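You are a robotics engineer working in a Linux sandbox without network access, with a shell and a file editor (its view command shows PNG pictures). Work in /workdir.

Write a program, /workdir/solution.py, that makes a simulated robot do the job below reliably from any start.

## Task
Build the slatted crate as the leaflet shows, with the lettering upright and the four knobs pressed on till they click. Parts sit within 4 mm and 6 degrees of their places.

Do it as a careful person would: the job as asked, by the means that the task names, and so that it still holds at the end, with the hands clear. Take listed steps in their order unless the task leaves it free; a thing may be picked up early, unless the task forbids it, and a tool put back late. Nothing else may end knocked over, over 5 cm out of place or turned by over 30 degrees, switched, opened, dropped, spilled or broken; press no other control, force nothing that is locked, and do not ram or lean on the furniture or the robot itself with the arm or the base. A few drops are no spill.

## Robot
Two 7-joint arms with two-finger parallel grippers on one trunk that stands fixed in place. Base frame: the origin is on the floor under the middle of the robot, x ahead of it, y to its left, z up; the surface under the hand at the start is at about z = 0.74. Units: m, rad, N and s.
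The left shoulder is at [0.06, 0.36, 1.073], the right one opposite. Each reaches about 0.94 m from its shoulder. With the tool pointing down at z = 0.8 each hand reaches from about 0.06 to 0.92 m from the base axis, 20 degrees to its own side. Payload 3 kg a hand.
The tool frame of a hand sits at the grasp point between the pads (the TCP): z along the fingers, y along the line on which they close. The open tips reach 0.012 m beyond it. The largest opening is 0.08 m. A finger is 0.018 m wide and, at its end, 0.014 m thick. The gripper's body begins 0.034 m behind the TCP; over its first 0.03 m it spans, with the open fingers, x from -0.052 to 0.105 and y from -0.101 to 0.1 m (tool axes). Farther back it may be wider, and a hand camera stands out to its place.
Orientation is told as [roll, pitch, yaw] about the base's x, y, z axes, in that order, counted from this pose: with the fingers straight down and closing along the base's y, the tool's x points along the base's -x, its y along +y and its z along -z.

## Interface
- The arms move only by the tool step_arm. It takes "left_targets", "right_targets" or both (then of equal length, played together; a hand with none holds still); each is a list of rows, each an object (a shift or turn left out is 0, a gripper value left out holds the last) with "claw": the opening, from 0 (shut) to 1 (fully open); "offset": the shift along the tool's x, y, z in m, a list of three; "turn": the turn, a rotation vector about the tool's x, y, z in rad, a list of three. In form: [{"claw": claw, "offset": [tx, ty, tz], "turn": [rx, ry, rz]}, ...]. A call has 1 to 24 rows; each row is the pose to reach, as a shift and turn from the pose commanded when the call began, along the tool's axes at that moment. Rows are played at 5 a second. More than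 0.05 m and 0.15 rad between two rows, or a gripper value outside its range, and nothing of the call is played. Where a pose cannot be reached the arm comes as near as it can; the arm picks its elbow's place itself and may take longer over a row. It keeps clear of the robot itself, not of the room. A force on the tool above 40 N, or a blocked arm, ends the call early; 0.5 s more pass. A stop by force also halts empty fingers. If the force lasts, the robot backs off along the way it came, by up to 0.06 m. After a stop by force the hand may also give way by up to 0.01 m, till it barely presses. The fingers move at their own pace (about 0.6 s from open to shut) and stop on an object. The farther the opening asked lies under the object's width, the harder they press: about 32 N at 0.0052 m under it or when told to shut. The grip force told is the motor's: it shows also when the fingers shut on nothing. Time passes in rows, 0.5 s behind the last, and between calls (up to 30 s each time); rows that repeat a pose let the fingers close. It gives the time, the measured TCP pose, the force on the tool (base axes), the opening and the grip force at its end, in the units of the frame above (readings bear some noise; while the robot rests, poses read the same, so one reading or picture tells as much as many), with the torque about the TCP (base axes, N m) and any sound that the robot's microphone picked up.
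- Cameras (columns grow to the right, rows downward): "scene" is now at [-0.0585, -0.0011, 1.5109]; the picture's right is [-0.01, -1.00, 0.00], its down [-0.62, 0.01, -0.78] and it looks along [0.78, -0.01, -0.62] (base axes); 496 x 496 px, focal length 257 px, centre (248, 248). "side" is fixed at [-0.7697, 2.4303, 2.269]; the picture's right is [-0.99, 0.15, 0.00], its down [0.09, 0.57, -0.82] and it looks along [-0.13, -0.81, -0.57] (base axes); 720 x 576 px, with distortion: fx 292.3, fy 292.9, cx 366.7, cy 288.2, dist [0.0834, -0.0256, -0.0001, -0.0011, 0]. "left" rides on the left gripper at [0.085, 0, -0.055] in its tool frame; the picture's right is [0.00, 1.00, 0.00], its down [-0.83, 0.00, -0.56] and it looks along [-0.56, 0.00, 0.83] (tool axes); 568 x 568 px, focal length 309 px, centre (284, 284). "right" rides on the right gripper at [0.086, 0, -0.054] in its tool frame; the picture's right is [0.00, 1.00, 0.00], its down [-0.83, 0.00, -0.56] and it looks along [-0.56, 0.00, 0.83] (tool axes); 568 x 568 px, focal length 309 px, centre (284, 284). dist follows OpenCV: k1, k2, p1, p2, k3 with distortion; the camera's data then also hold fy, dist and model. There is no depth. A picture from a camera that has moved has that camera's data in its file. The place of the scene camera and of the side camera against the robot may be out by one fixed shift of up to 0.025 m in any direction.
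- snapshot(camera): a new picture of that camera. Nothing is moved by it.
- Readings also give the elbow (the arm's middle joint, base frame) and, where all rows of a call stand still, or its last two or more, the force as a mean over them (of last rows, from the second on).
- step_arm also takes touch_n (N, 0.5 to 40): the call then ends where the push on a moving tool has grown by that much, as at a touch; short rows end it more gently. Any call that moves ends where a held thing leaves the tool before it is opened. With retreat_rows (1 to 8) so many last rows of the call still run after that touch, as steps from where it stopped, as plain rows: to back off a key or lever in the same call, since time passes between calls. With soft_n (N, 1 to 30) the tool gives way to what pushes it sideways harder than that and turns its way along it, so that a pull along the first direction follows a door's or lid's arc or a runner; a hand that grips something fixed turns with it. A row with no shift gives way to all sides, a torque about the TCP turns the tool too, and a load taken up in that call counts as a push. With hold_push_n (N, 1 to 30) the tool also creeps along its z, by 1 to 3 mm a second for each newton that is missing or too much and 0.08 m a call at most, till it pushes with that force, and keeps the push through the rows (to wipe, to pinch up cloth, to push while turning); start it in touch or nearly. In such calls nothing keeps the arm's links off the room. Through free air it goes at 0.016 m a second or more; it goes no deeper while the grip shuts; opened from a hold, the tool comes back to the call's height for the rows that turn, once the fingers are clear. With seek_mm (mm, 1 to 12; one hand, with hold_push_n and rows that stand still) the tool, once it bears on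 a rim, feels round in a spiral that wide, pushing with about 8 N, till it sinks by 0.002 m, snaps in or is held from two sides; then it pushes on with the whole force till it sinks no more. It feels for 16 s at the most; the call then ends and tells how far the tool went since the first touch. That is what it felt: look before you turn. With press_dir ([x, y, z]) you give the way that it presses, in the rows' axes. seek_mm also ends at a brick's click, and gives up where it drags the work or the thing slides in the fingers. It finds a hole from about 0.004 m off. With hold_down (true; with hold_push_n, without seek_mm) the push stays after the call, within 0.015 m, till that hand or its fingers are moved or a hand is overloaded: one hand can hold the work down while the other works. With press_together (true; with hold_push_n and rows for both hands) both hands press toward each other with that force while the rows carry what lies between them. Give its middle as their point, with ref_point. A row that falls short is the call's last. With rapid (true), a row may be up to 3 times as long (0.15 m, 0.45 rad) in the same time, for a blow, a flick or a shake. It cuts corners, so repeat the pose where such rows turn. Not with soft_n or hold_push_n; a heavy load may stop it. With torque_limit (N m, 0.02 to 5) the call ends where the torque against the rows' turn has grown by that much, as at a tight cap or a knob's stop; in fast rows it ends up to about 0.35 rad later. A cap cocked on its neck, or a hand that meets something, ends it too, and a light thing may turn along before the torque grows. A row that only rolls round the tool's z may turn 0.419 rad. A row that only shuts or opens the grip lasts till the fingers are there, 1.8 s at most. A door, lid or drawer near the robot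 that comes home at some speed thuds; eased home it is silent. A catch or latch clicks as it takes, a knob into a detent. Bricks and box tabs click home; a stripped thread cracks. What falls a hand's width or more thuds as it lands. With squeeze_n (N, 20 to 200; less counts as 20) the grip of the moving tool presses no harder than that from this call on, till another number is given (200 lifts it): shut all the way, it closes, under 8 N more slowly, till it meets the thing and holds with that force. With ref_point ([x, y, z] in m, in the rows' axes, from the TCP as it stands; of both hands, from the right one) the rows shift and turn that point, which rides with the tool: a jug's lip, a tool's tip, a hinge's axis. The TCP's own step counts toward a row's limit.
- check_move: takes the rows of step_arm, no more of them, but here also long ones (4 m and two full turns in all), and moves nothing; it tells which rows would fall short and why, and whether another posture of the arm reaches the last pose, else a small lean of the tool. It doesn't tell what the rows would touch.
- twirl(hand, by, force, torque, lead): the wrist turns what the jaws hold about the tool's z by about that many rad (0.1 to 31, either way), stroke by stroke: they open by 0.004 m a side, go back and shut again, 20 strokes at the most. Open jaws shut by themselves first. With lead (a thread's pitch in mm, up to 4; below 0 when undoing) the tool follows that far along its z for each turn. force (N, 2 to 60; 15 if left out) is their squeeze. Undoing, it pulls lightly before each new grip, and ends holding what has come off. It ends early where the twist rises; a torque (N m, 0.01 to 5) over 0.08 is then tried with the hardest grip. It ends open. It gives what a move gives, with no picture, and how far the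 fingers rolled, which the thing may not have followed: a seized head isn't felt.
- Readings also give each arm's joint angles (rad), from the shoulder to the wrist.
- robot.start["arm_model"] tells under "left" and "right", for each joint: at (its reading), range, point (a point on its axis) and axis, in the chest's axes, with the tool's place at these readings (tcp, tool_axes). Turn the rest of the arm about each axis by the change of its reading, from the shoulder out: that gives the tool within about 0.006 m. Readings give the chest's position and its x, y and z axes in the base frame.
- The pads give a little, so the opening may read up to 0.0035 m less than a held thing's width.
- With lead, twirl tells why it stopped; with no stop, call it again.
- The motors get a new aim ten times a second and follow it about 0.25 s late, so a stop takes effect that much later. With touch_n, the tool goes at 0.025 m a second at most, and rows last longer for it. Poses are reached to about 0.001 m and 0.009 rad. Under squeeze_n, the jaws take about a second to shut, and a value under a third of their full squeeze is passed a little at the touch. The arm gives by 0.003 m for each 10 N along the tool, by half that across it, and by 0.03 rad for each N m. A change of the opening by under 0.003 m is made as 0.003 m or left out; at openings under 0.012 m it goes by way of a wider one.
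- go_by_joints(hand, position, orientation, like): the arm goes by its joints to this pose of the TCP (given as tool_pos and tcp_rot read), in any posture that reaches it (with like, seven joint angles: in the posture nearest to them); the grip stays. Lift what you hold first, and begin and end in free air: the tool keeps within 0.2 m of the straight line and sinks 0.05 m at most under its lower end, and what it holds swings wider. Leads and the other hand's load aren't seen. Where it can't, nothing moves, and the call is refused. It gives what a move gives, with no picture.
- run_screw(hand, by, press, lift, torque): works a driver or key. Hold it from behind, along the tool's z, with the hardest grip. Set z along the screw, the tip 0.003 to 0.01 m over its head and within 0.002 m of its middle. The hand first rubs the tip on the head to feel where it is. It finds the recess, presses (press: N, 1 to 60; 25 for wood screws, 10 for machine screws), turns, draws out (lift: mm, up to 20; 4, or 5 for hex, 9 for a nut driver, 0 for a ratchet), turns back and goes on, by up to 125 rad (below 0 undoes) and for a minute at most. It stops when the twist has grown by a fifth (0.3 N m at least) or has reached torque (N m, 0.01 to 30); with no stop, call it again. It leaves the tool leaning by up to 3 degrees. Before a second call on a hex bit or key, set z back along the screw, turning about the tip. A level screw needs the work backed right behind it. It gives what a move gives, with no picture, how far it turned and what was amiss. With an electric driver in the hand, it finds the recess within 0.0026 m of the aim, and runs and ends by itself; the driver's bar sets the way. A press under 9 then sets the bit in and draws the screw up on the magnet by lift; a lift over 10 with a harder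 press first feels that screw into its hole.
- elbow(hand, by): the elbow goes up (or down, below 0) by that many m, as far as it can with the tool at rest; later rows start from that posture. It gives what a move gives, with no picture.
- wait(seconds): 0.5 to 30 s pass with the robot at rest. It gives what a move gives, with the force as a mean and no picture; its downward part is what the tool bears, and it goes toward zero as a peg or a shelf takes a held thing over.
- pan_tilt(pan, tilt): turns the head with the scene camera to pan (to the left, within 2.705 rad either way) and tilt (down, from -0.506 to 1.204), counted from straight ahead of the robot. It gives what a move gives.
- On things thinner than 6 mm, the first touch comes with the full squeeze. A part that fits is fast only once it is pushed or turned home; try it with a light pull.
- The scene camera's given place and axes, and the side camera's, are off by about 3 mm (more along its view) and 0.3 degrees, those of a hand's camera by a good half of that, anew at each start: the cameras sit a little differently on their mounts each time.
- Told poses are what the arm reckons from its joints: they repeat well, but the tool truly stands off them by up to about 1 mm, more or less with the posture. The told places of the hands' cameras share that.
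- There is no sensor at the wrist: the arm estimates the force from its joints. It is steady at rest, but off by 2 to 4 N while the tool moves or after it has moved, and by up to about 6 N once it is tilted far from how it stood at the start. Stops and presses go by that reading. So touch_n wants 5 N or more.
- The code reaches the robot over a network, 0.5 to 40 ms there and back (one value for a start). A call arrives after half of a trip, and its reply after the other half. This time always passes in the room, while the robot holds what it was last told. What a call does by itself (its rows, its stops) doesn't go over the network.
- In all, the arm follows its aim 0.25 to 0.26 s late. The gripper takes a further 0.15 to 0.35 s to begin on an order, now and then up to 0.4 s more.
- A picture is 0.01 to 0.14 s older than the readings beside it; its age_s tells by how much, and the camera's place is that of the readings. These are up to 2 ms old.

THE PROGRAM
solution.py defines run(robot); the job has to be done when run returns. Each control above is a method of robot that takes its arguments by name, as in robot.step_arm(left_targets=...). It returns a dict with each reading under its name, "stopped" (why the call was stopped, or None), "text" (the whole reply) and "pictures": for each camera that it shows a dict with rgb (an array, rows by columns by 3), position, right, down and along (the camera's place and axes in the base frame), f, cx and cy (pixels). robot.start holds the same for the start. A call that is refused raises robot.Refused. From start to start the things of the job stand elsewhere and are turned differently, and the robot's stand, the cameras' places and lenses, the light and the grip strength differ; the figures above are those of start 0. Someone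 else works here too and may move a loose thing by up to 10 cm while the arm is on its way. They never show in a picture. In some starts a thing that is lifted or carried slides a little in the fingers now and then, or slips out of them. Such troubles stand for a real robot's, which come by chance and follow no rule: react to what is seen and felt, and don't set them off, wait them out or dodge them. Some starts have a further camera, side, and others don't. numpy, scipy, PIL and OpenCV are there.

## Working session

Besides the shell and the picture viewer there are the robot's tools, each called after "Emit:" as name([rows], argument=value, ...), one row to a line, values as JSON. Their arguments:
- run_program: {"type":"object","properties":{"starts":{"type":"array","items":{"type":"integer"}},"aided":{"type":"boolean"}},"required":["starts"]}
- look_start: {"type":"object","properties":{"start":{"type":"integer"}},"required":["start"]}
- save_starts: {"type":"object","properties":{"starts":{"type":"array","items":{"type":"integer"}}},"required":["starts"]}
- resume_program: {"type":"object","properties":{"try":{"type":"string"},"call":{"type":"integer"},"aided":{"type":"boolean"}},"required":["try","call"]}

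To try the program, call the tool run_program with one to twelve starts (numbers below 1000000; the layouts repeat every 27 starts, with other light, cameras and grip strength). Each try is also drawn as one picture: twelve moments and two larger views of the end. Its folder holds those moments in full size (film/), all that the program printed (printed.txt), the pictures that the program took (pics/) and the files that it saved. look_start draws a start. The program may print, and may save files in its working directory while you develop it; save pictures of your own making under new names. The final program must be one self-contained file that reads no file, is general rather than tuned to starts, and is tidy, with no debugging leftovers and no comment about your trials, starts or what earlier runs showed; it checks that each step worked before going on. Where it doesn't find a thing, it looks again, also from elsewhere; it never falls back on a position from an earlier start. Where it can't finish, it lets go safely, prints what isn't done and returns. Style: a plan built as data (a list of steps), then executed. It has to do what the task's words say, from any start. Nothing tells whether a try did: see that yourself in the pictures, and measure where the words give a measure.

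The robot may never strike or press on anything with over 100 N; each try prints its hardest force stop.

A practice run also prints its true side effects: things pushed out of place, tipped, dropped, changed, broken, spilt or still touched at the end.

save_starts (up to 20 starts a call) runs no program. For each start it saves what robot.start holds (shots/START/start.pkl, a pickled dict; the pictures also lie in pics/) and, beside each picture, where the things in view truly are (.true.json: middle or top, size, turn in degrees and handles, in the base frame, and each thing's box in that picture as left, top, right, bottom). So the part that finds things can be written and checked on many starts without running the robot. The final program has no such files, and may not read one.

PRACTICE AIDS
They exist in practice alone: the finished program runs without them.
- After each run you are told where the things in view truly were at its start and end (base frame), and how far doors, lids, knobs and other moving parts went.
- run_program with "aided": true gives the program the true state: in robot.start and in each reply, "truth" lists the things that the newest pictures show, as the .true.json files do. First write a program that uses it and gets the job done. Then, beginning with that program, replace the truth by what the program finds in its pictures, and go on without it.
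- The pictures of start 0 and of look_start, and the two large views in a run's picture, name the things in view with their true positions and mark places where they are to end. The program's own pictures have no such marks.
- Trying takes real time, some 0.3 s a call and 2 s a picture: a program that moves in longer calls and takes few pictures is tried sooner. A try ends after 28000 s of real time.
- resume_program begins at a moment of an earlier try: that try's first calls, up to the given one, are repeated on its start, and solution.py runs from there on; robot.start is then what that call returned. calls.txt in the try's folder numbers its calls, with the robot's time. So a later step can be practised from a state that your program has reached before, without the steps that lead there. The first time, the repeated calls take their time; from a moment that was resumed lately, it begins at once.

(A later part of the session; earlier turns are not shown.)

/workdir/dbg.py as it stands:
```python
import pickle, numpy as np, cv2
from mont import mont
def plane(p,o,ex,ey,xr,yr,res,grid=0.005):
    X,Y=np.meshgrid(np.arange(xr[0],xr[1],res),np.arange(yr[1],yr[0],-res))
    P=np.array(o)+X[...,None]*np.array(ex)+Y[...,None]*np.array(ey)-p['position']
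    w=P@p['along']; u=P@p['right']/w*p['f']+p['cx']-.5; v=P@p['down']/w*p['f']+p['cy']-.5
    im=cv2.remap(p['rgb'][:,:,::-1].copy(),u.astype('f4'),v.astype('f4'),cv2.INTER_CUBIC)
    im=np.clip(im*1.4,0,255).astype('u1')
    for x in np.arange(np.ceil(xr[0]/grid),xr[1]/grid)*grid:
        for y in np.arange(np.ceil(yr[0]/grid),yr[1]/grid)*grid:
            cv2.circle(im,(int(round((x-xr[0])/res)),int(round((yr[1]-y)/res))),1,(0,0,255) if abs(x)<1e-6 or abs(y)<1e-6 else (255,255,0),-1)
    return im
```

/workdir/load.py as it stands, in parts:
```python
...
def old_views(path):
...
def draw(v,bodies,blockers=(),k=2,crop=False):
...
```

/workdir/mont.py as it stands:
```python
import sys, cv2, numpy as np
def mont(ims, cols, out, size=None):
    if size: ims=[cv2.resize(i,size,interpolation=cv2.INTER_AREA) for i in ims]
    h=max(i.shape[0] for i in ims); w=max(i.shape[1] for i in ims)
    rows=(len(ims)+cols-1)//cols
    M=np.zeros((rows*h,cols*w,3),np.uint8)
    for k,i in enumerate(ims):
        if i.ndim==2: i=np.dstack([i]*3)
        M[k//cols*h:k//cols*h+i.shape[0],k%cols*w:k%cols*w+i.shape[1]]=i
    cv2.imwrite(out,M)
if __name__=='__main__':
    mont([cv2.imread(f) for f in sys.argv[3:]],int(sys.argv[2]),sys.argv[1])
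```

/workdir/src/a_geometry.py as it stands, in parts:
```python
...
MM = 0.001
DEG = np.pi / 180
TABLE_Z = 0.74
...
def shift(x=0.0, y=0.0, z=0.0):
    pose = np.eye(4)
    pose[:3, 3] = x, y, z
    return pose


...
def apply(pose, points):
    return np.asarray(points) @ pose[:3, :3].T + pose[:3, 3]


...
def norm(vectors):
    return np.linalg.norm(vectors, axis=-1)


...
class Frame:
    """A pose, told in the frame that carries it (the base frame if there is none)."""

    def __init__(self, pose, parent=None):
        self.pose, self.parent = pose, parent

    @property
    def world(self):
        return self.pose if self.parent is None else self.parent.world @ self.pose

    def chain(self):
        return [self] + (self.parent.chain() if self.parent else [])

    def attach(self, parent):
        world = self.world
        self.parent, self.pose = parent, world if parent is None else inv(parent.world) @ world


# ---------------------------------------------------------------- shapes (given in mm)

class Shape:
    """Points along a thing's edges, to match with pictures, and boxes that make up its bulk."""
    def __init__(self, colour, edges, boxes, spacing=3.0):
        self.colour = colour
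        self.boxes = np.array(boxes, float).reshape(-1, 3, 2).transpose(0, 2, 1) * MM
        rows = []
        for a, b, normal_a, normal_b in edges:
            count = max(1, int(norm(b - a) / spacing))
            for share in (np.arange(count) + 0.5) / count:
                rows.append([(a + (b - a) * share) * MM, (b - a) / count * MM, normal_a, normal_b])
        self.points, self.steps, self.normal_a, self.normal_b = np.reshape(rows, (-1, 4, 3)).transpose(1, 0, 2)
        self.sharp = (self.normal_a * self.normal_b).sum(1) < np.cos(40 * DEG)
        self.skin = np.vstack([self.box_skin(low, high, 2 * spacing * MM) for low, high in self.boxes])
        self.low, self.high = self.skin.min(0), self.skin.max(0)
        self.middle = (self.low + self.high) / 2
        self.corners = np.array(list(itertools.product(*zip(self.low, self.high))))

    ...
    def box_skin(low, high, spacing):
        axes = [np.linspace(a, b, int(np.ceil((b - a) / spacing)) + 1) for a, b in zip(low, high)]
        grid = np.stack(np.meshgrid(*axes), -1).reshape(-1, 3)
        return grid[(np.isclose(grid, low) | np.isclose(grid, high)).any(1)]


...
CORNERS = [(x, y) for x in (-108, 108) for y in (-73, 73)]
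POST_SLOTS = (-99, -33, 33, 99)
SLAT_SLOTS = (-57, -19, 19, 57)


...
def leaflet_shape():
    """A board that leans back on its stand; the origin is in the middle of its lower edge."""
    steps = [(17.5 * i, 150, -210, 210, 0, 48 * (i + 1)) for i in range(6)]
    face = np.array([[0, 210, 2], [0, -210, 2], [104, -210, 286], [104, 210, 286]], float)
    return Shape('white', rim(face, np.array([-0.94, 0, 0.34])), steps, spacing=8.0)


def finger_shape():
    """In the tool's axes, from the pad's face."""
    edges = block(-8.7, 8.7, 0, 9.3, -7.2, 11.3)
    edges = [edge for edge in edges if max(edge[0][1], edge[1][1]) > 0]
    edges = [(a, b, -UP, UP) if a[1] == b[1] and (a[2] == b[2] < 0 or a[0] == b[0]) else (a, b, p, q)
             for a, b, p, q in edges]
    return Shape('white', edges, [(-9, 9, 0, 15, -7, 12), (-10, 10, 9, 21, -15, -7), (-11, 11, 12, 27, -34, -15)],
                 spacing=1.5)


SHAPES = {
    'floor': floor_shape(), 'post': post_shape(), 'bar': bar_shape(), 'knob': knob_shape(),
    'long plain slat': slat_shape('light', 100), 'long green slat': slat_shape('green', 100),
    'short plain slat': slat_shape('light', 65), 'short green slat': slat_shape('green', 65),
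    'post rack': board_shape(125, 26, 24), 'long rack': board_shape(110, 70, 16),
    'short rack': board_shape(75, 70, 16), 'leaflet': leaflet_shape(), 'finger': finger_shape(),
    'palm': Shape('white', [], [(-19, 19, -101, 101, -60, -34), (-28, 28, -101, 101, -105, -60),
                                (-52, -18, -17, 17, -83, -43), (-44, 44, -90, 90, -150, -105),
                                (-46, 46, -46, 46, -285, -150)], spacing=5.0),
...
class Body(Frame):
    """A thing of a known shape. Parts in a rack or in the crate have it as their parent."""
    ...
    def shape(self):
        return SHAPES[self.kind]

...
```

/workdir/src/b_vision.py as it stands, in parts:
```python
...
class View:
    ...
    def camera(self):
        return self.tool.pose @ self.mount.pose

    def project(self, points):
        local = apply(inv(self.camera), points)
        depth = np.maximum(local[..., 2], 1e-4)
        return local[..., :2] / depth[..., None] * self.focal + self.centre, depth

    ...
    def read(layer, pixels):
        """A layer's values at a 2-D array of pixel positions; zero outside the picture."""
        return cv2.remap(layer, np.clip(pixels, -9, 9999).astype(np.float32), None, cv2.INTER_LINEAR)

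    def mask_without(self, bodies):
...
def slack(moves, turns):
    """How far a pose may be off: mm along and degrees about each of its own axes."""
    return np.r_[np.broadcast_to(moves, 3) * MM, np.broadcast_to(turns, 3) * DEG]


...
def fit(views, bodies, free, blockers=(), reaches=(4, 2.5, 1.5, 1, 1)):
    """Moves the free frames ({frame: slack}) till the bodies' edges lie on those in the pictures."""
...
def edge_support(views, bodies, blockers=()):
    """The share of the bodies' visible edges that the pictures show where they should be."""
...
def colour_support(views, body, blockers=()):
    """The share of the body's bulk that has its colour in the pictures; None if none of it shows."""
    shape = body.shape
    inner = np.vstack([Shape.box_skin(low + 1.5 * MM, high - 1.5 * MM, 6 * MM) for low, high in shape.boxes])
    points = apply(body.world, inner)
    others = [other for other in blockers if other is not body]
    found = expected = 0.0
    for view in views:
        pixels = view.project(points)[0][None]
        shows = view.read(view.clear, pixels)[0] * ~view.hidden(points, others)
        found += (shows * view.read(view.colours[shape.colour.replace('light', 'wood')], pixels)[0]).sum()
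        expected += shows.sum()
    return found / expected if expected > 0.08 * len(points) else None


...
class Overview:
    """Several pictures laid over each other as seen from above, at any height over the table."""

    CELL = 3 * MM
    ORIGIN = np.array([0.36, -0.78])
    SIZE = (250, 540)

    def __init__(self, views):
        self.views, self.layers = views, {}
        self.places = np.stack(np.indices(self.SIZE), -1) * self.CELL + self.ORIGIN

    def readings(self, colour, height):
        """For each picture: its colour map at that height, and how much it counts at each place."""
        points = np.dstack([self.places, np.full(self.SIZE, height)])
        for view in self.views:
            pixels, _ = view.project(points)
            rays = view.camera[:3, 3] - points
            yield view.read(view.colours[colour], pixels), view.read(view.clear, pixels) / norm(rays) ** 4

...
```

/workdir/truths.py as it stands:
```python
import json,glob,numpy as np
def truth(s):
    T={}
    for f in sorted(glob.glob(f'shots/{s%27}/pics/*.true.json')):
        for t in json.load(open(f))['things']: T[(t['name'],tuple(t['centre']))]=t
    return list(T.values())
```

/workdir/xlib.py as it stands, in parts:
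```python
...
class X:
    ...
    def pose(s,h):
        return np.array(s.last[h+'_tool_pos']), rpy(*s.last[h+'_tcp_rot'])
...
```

View /workdir/start0/pics/000_scene.png

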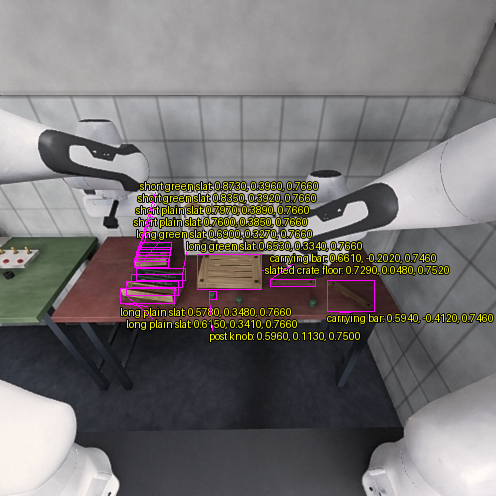

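View /workdir/tmp/a.png

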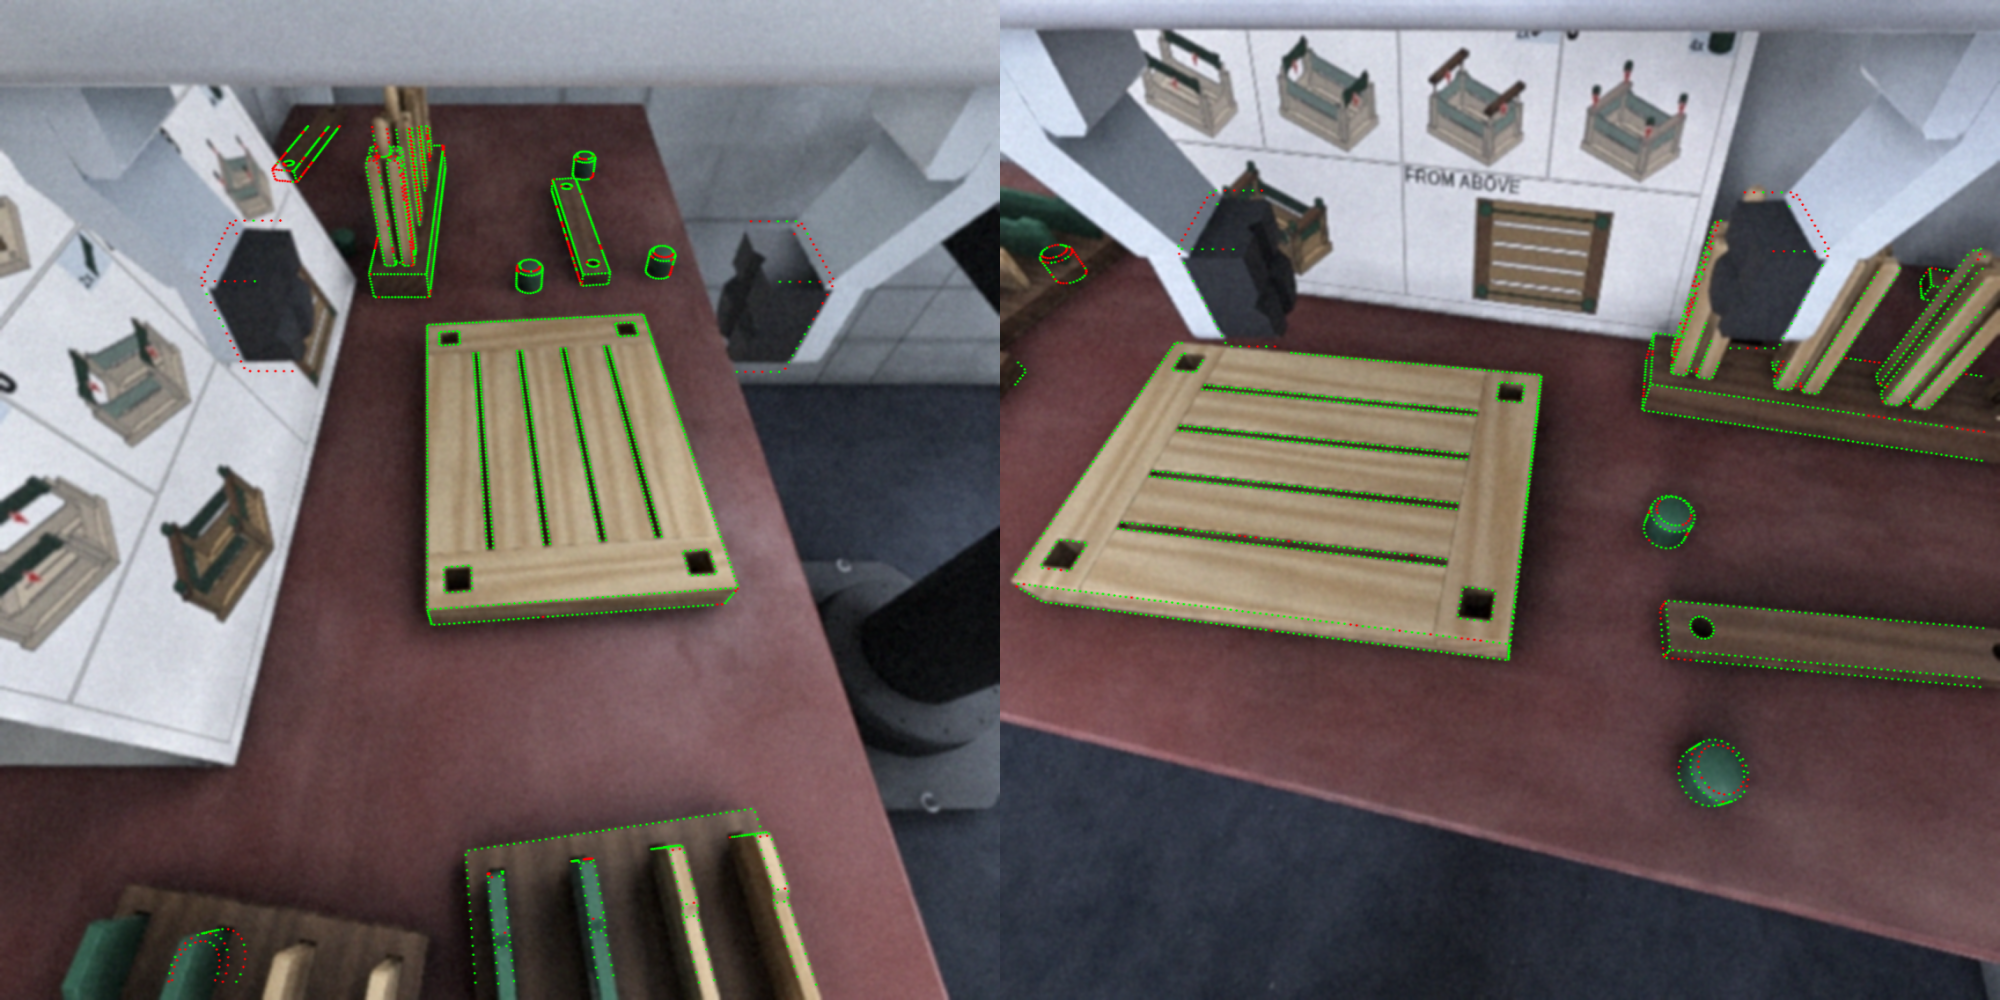

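```bash
cd /workdir && python -c "
from truths import *
for t in truth(0): print(t)
for s in range(27):
    T=truth(s); f=[t for t in T if 'floor' in t['name']][0]; print(s,f['centre'][:2],f.get('turn_deg',f.get('turn')))
" | cut -c1-260; ls runs/003_start0 runs/010_start6; head -c 600 runs/010_start6/calls.txt
```

```text
{'name': 'slatted crate floor', 'centre': [0.729, 0.048, 0.752], 'size': [0.252, 0.182, 0.024], 'yaw': -92.0, 'tilt': 0, 'foot_top_z': [0.74, 0.764], 'box': [131, 280, 170, 300]}
{'name': 'corner post', 'centre': [0.773, -0.152, 0.81], 'size': [0.026, 0.026, 0.134], 'yaw': -89.0, 'tilt': 0, 'foot_top_z': [0.743, 0.877], 'box': [149, 266, 157, 277]}
{'name': 'corner post', 'centre': [0.774, -0.218, 0.81], 'size': [0.026, 0.026, 0.134], 'yaw': -89.0, 'tilt': 0, 'foot_top_z': [0.743, 0.877], 'box': [152, 262, 161, 274]}
{'name': 'corner post', 'centre': [0.775, -0.284, 0.81], 'size': [0.026, 0.026, 0.134], 'yaw': -89.0, 'tilt': 0, 'foot_top_z': [0.743, 0.877], 'box': [156, 258, 163, 270]}
{'name': 'corner post', 'centre': [0.775, -0.35, 0.81], 'size': [0.026, 0.026, 0.134], 'yaw': -89.0, 'tilt': 0, 'foot_top_z': [0.743, 0.877], 'box': [158, 254, 166, 266]}
{'name': 'long plain slat', 'centre': [0.578, 0.348, 0.766], 'size': [0.2, 0.006, 0.044], 'yaw': -101.0, 'tilt': 0, 'foot_top_z': [0.744, 0.788]}
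{'name': 'long plain slat', 'centre': [0.615, 0.341, 0.766], 'size': [0.2, 0.006, 0.044], 'yaw': -101.0, 'tilt': 0, 'foot_top_z': [0.744, 0.788]}
{'name': 'long green slat', 'centre': [0.653, 0.334, 0.766], 'size': [0.2, 0.006, 0.044], 'yaw': -101.0, 'tilt': 0, 'foot_top_z': [0.744, 0.788]}
{'name': 'long green slat', 'centre': [0.69, 0.327, 0.766], 'size': [0.2, 0.006, 0.044], 'yaw': -101.0, 'tilt': 0, 'foot_top_z': [0.744, 0.788], 'box': [130, 299, 151, 318]}
{'name': 'short plain slat', 'centre': [0.76, 0.385, 0.766], 'size': [0.13, 0.006, 0.044], 'yaw': -85.0, 'tilt': 0, 'foot_top_z': [0.744, 0.788], 'box': [121, 307, 131, 321]}
{'name': 'short plain slat', 'centre': [0.797, 0.389, 0.766], 'size': [0.13, 0.006, 0.044], 'yaw': -85.0, 'tilt': 0, 'foot_top_z': [0.744, 0.788], 'box': [115, 308, 125, 321]}
{'name': 'short green slat', 'centre': [0.835, 0.392, 0.766], 'size': [0.13, 0.006, 0.044], 'yaw': -85.0, 'tilt': 0, 'foot_top_z': [0.744, 0.788], 'box': [109, 308, 120, 322]}
{'name': 'short green slat', 'centre': [0.873, 0.396, 0.766], 'size': [0.13, 0.006, 0.044], 'yaw': -85.0, 'tilt': 0, 'foot_top_z': [0.744, 0.788], 'box': [102, 309, 114, 323]}
{'name': 'carrying bar', 'centre': [0.594, -0.412, 0.746], 'size': [0.18, 0.026, 0.012], 'yaw': 42.0, 'tilt': 0, 'foot_top_z': [0.74, 0.752], 'box': [178, 258, 198, 267]}
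{'name': 'carrying bar', 'centre': [0.661, -0.202, 0.746], 'size': [0.18, 0.026, 0.012], 'yaw': -92.0, 'tilt': 0, 'foot_top_z': [0.74, 0.752], 'box': [167, 269, 178, 280]}
{'name': 'post knob', 'centre': [0.596, 0.113, 0.75], 'size': [0.024, 0.024, 0.021], 'yaw': -15.0, 'tilt': 0, 'foot_top_z': [0.74, 0.761]}
0 [0.729, 0.048] None
1 [0.653, 0.123] None
2 [0.716, 0.139] None
3 [0.673, 0.097] None
4 [0.722, 0.088] None
5 [0.705, 0.078] None
6 [0.661, 0.058] None
7 [0.71, 0.017] None
8 [0.687, 0.037] None
9 [0.707, 0.026] None
10 [0.721, -0.004] None
11 [0.702, 0.06] None
12 [0.672, 0.015] None
13 [0.715, 0.019] None
14 [0.765, 0.03] None
15 [0.671, 0.091] None
16 [0.678, 0.027] None
17 [0.716, 0.029] None
18 [0.671, 0.042] None
19 [0.711, 0.117] None
20 [0.713, 0.023] None
21 [0.665, 0.069] None
22 [0.706, 0.145] None
23 [0.69, 0.186] None
24 [0.664, 0.049] None
25 [0.669, -0.003] None
26 [0.731, -0.021] None
runs/003_start0:
calls.txt
film
film.png
log.pkl
pics
printed.txt
solution.py

runs/010_start6:
calls.txt
film
film.png
log.pkl
pics
printed.txt
solution.py
1 2.1 s step_arm
2 4.6 s step_arm
3 6.4 s step_arm
4 7.5 s wait
5 7.5 s snapshot
6 11.1 s step_arm
7 12.1 s wait
8 12.1 s snapshot
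9 14.1 s step_arm
10 15.1 s wait
11 15.1 s snapshot
12 17.6 s step_arm
13 18.6 s wait
14 18.6 s snapshot
15 20.7 s step_arm
16 22.6 s step_arm
17 23.6 s wait
18 23.6 s snapshot
19 26.5 s step_arm
20 27.5 s wait
21 27.6 s snapshot
22 29.5 s step_arm
23 30.5 s wait
24 30.5 s snapshot
25 33.1 s step_arm
26 34.2 s wait
27 34.2 s snapshot
28 36.3 s step_arm
```

```bash
cd /workdir && df -h . | tail -1 && cat > t2.py <<'E'
from load import *
from dbg import plane
st=pickle.load(open('shots/0/start.pkl','rb'))
for j in st['arm_model']['right']['joints'] if 'joints' in st['arm_model']['right'] else [st['arm_model']['right']]: print(j)
ims=[]
for s in (0,10,14,23,26,19):
    p=pickle.load(open(f'shots/{s}/start.pkl','rb'))['pictures']['scene']
    ims.append(cv2.resize(p['rgb'][100:440,:,::-1],None,fx=1.3,fy=1.3))
mont(ims,3,'tmp/a.png')
E
python t2.py | cut -c1-900
```

```text
/dev/vda        252G  1.8G   80G   3% /
{'at': [0.26669, -0.12828, 0.09966, 2.45131, 0.0171, 0.81873, 0.3543], 'range': [[-2.86234, 2.86234], [-1.72788, 1.72788], [-2.86234, 2.86234], [0.10472, 3.03687], [-2.86234, 2.86234], [-0.57596, 3.12414], [-3.64774, 2.07694]], 'point': [[0.06, -0.36, 0.0], [0.06, -0.36, 0.0], [0.021, -0.3706, 0.3134], [0.0974, -0.3413, 0.3239], [0.4127, -0.2234, 0.1215], [0.4127, -0.2234, 0.1215], [0.4952, -0.193, 0.0145]], 'axis': [[0.0, 0.0, 1.0], [-0.2635, 0.9647, 0.0], [-0.1234, -0.0337, 0.9918], [-0.3573, 0.9339, -0.0127], [0.6846, 0.2526, -0.6837], [-0.3464, 0.9381, -0.0002], [-0.0007, -0.0005, -1.0]], 'slides': [False, False, False, False, False, False, False], 'tcp': [0.4951, -0.193, -0.0855], 'tool_axes': [[-1.0, 0.0006, 0.0007], [0.0006, 1.0, -0.0005], [-0.0007, -0.0005, -1.0]]}
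```

View /workdir/tmp/a.png

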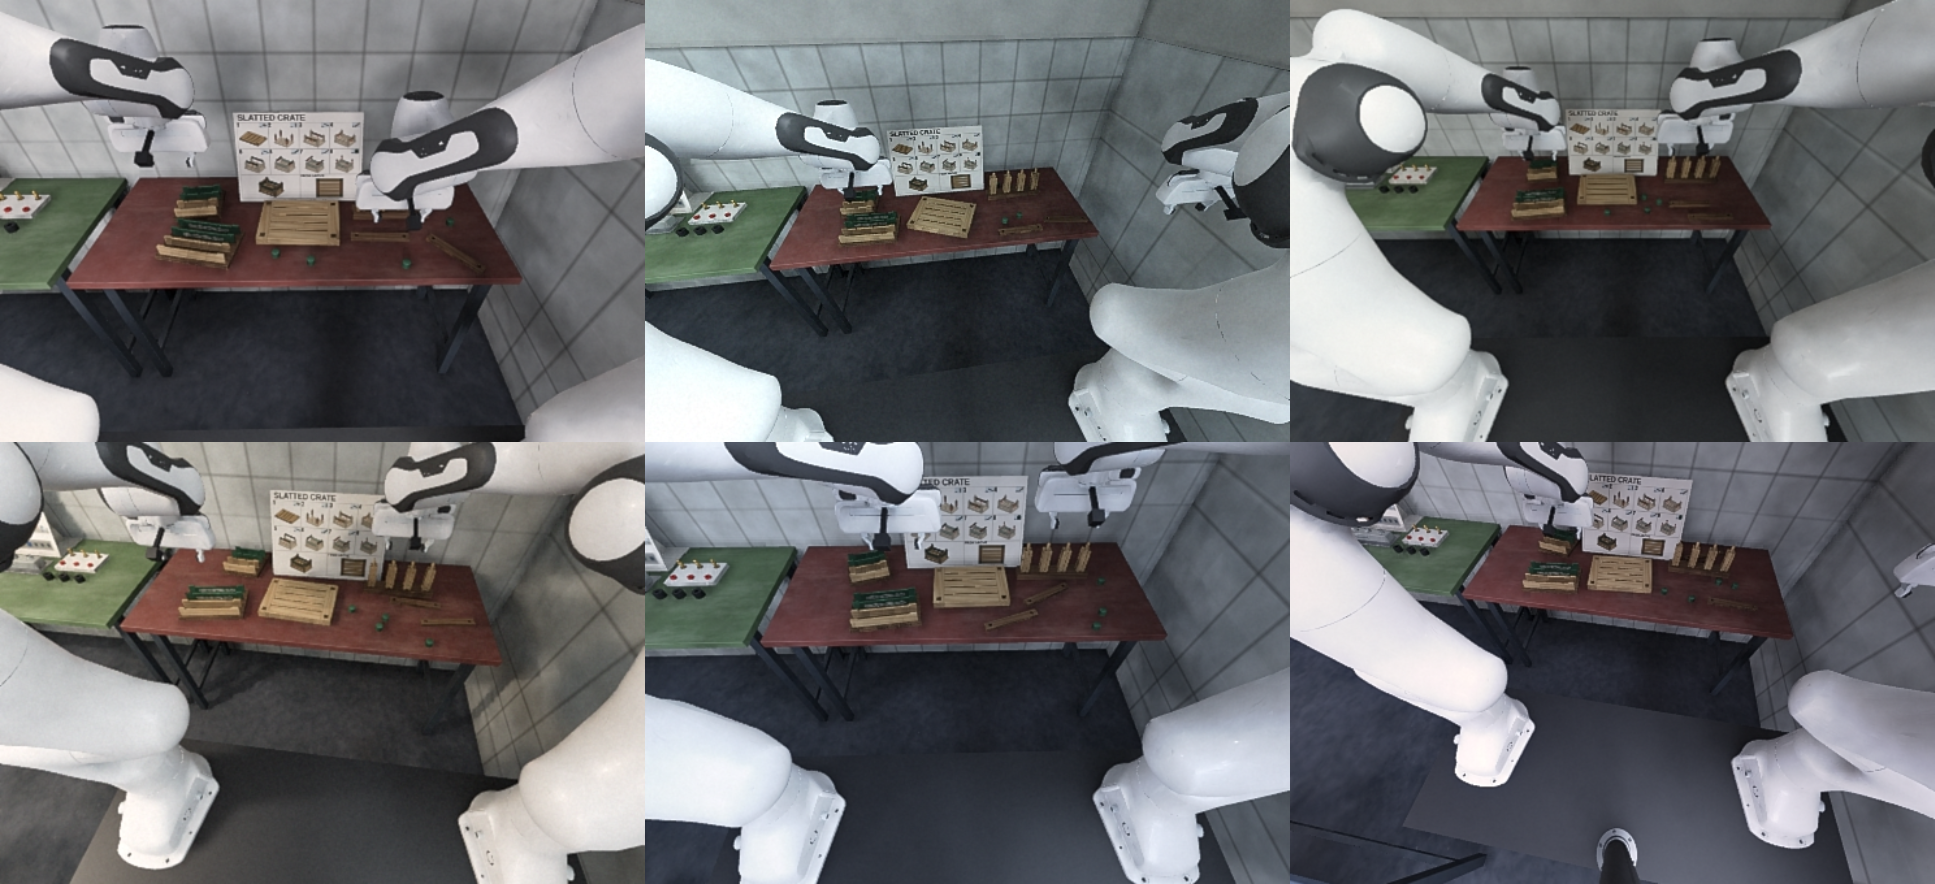

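```bash
cd /workdir && python - <<'E'
import re
s=open('src/a_geometry.py').read()
a=s.index('def finger_shape'); b=s.index('SHAPES = {')
s=s[:a]+s[b:]
s=s.replace("""'leaflet': leaflet_shape(), 'finger': finger_shape(),
""","""'leaflet': leaflet_shape(),
    'finger': Shape('white', [], [(-9, 9, 0, 15, -7, 12), (-10, 10, 9, 21, -15, -7), (-11, 11, 12, 27, -34, -15)]),
""")
s+='''
    @property
    def skin(self):
        return apply(self.world, self.shape.skin)


def as_delivered(kind):
    """A thing as it stands on the table, followed by what it holds."""
    thing = Body(kind, shift(z=TABLE_Z - SHAPES[kind].low[2]))
    if kind == 'post rack':
        return [thing] + [Body('post', slot, thing) for slot in SLOTS[kind]]
    kinds = [kind.replace('rack', colour + ' slat') for colour in ('plain', 'plain', 'green', 'green')]
    return [thing] + [Body(slat, slot, thing) for slat, slot in zip(kinds, SLOTS.get(kind, []))]
'''
s=s.replace("""POST_SLOTS = (-99, -33, 33, 99)
SLAT_SLOTS = (-57, -19, 19, 57)
""","""SLAT_SLOTS = [shift(0, y * MM, 26 * MM) for y in (-57, -19, 19, 57)]
SLOTS = {'post rack': [shift(x * MM, 0, 24 * MM) for x in (-99, -33, 33, 99)],
         'long rack': SLAT_SLOTS, 'short rack': SLAT_SLOTS}
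""")
open('src/a_geometry.py','w').write(s)
s=open('src/b_vision.py').read()
s=s.replace('''    def __init__(self, views):
        self.views, self.layers = views, {}
''','''    def __init__(self, views, known=()):
        self.views, self.layers = views, {}
        self.masks = [view.clear * view.mask_without(known) for view in views]
''').replace('''        for view in self.views:
            pixels, _ = view.project(points)
            rays = view.camera[:3, 3] - points
            yield view.read(view.colours[colour], pixels), view.read(view.clear, pixels) / norm(rays) ** 4''','''        for view, mask in zip(self.views, self.masks):
            pixels, _ = view.project(points)
            rays = view.camera[:3, 3] - points
            yield view.read(view.colours[colour], pixels), view.read(mask, pixels) / (rays ** 2).sum(2) ** 2''')
s=s.replace('"""Several pictures laid over each other as seen from above, at any height over the table."""','"""Pictures laid over each other as seen from above, without the things that are known already."""')
open('src/b_vision.py','w').write(s)
E
cat > t1.py <<'E'
from load import *
ON=slack((10,10,0.3),(.1,.1,5))
def find(V,B,kind,M=None,n=3):
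    O=Overview(V,B); res=[]
    turns={'knob':[0],'leaflet':range(-30,31,3),'long rack':range(0,360,3),'short rack':range(0,360,3)}.get(kind,range(0,180,3))
    t=time.time();F=O.find(as_delivered(kind),np.array(turns)*DEG,n);t1=time.time()
    for sc,p in F:
        k=as_delivered(kind);k[0].pose=p
        fit(V,k,{k[0]:ON},B)
        cs=[colour_support(V,b,B+k) for b in k]; cs=[c for c in cs if c is not None]
        res.append((sc,edge_support(V,k,B),min(cs) if cs else 0,norm(k[0].pose[:2,3]-p[:2,3])*1e3,k))
    print('  %-10s'%kind,' | '.join('%.2f e%.2f c%.2f d%.0f'%r[:4] for r in res),'t %.1f %.1f'%(t1-t,time.time()-t1))
    return res
for s in map(int,sys.argv[1:]):
    V,M=old_views(f'runs/010_start{s}');B=[];print(s)
    for kind in ['floor','leaflet','post rack','long rack','short rack']+['bar']*2+['knob']*4:
        r=find(V,B,kind,n=2); B+=r[0][-1]
        if kind=='floor':
            free={B[0]:ON};free.update({m:slack(2,0.2) for m in M.values()}); fit(V,B,free,reaches=(5,4,3,2,1.5,1,1))
mont([draw(V[i],B) for i in(0,4)],2,'tmp/a.png',(1000,1000))
E
python t1.py 22 24
```

```text
22
  floor      0.63 e0.90 c1.00 d1 | 0.56 e0.70 c0.90 d1 t 0.5 0.4Traceback (most recent call last):
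  File "/workdir/t1.py", line 17, in <module>
    r=find(V,B,kind,n=2); B+=r[0][-1]
  File "/workdir/t1.py", line 10, in find
    cs=[colour_support(V,b,B+k) for b in k]; cs=[c for c in cs if c is not None]
        ~~~~~~~~~~~~~~^^^^^^^^^
  File "/workdir/tmp/sol.py", line 451, in colour_support
    shows = view.read(view.clear, pixels)[0] * ~view.hidden(points, others)
            ~~~~~~~~~^^^^^^^^^^^^^^^^^^^^
  File "/workdir/tmp/sol.py", line 311, in read
    return cv2.remap(layer, np.clip(pixels, -9, 9999).astype(np.float32), None, cv2.INTER_LINEAR)
           ~~~~~~~~~^^^^^^^^^^^^^^^^^^^^^^^^^^^^^^^^^^^^^^^^^^^^^^^^^^^^^^^^^^^^^^^^^^^^^^^^^^^^^
cv2.error: OpenCV(4.12.0) /io/opencv/modules/imgproc/src/imgwarp.cpp:1713: error: (-215:Assertion failed) dst.cols < SHRT_MAX && dst.rows < SHRT_MAX && src.cols < SHRT_MAX && src.rows < SHRT_MAX in function 'remap'
```

View /workdir/tmp/a.png

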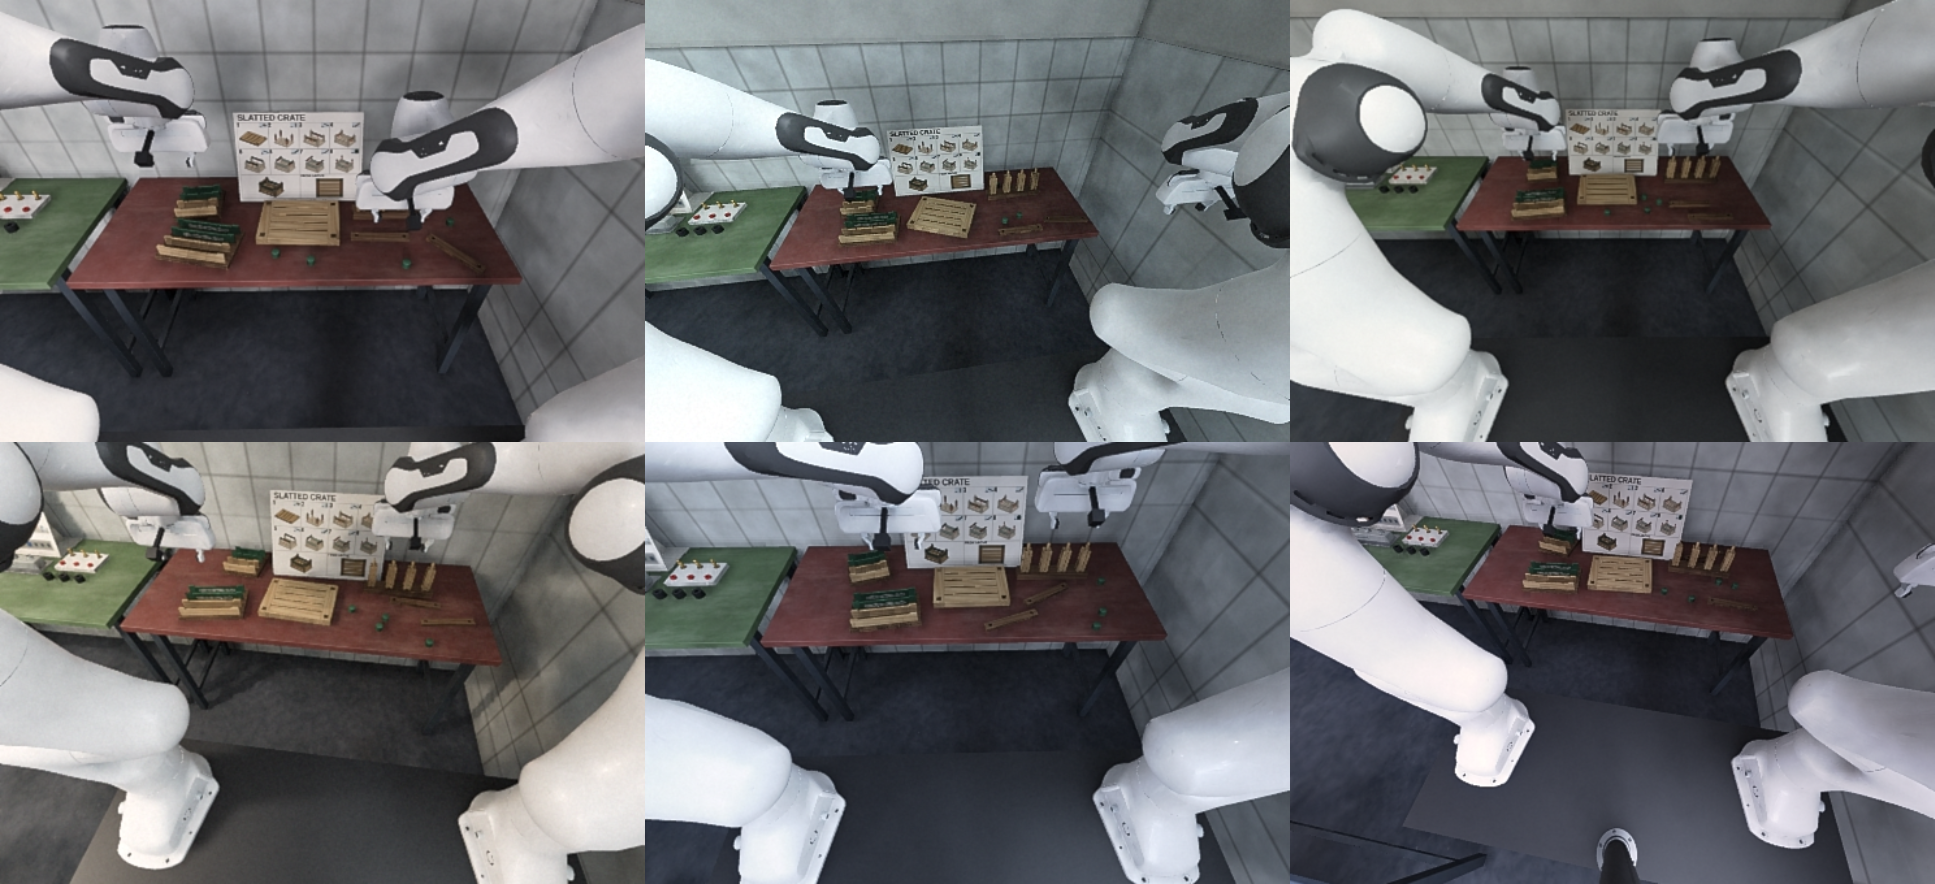

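```bash
cd /workdir && python - <<'E'
s=open('src/a_geometry.py').read()
s=s.replace("""        self.low, self.high = self.skin""","""        self.core = np.vstack([self.box_skin(low + 1.5 * MM, high - 1.5 * MM, 2 * spacing * MM)
                               for low, high in self.boxes])
        self.low, self.high = self.skin""")
open('src/a_geometry.py','w').write(s)
s=open('src/b_vision.py').read()
s=s.replace("""    inner = np.vstack([Shape.box_skin(low + 1.5 * MM, high - 1.5 * MM, 6 * MM) for low, high in shape.boxes])
    points = apply(body.world, inner)""","""    points = apply(body.world, shape.core)""")
open('src/b_vision.py','w').write(s)
E
python t1.py 22 24
```

```text
22
  floor      0.63 e0.90 c1.00 d1 | 0.56 e0.70 c0.90 d1 t 0.5 0.4
  leaflet    0.43 e0.26 c0.81 d3 | 0.43 e0.21 c0.86 d1 t 1.1 0.1
  post rack  0.50 e0.81 c0.94 d1 | 0.42 e0.62 c0.38 d0 t 1.4 1.2
  long rack  0.65 e0.88 c0.77 d2 | 0.55 e0.59 c0.64 d1 t 2.6 1.0
  short rack 0.47 e0.77 c0.64 d4 | 0.38 e0.53 c0.54 d2 t 2.2 1.0
  bar        0.74 e0.82 c0.96 d2 | 0.67 e0.92 c0.95 d3 t 0.4 0.3
  bar        0.67 e0.92 c0.95 d3 | 0.56 e0.71 c0.85 d2 t 0.4 0.3
  knob       0.68 e0.75 c0.90 d1 | 0.67 e0.83 c0.96 d3 t 0.1 0.1
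  knob       0.67 e0.83 c0.96 d3 | 0.66 e0.86 c0.98 d1 t 0.1 0.2
  knob       0.66 e0.86 c0.98 d1 | 0.60 e0.86 c0.96 d4 t 0.1 0.2
  knob       0.60 e0.86 c0.96 d4 | 0.42 e0.39 c0.38 d2 t 0.1 0.1
24
  floor      0.70 e0.60 c0.99 d1 | 0.55 e0.54 c0.94 d2 t 0.5 0.4
  leaflet    0.45 e0.25 c0.84 d0 | 0.45 e0.37 c0.85 d1 t 1.1 0.1
  post rack  0.46 e0.68 c0.92 d3 | 0.34 e0.72 c0.21 d1 t 1.3 1.0
  long rack  0.58 e0.88 c0.80 d2 | 0.51 e0.61 c0.64 d1 t 2.7 1.0
  short rack 0.53 e0.84 c0.83 d3 | 0.41 e0.53 c0.72 d2 t 2.2 1.0
  bar        0.75 e0.86 c0.92 d2 | 0.66 e0.68 c0.82 d1 t 0.4 0.3
  bar        0.66 e0.87 c0.75 d1 | 0.54 e0.70 c0.63 d1 t 0.4 0.2
  knob       0.72 e0.71 c0.91 d1 | 0.70 e0.77 c0.89 d2 t 0.1 0.1
  knob       0.70 e0.77 c0.89 d2 | 0.67 e0.82 c0.94 d1 t 0.1 0.1
  knob       0.67 e0.82 c0.94 d1 | 0.65 e0.65 c0.66 d3 t 0.1 0.2
  knob       0.65 e0.65 c0.66 d3 | 0.47 e0.42 c0.35 d4 t 0.1 0.1
```

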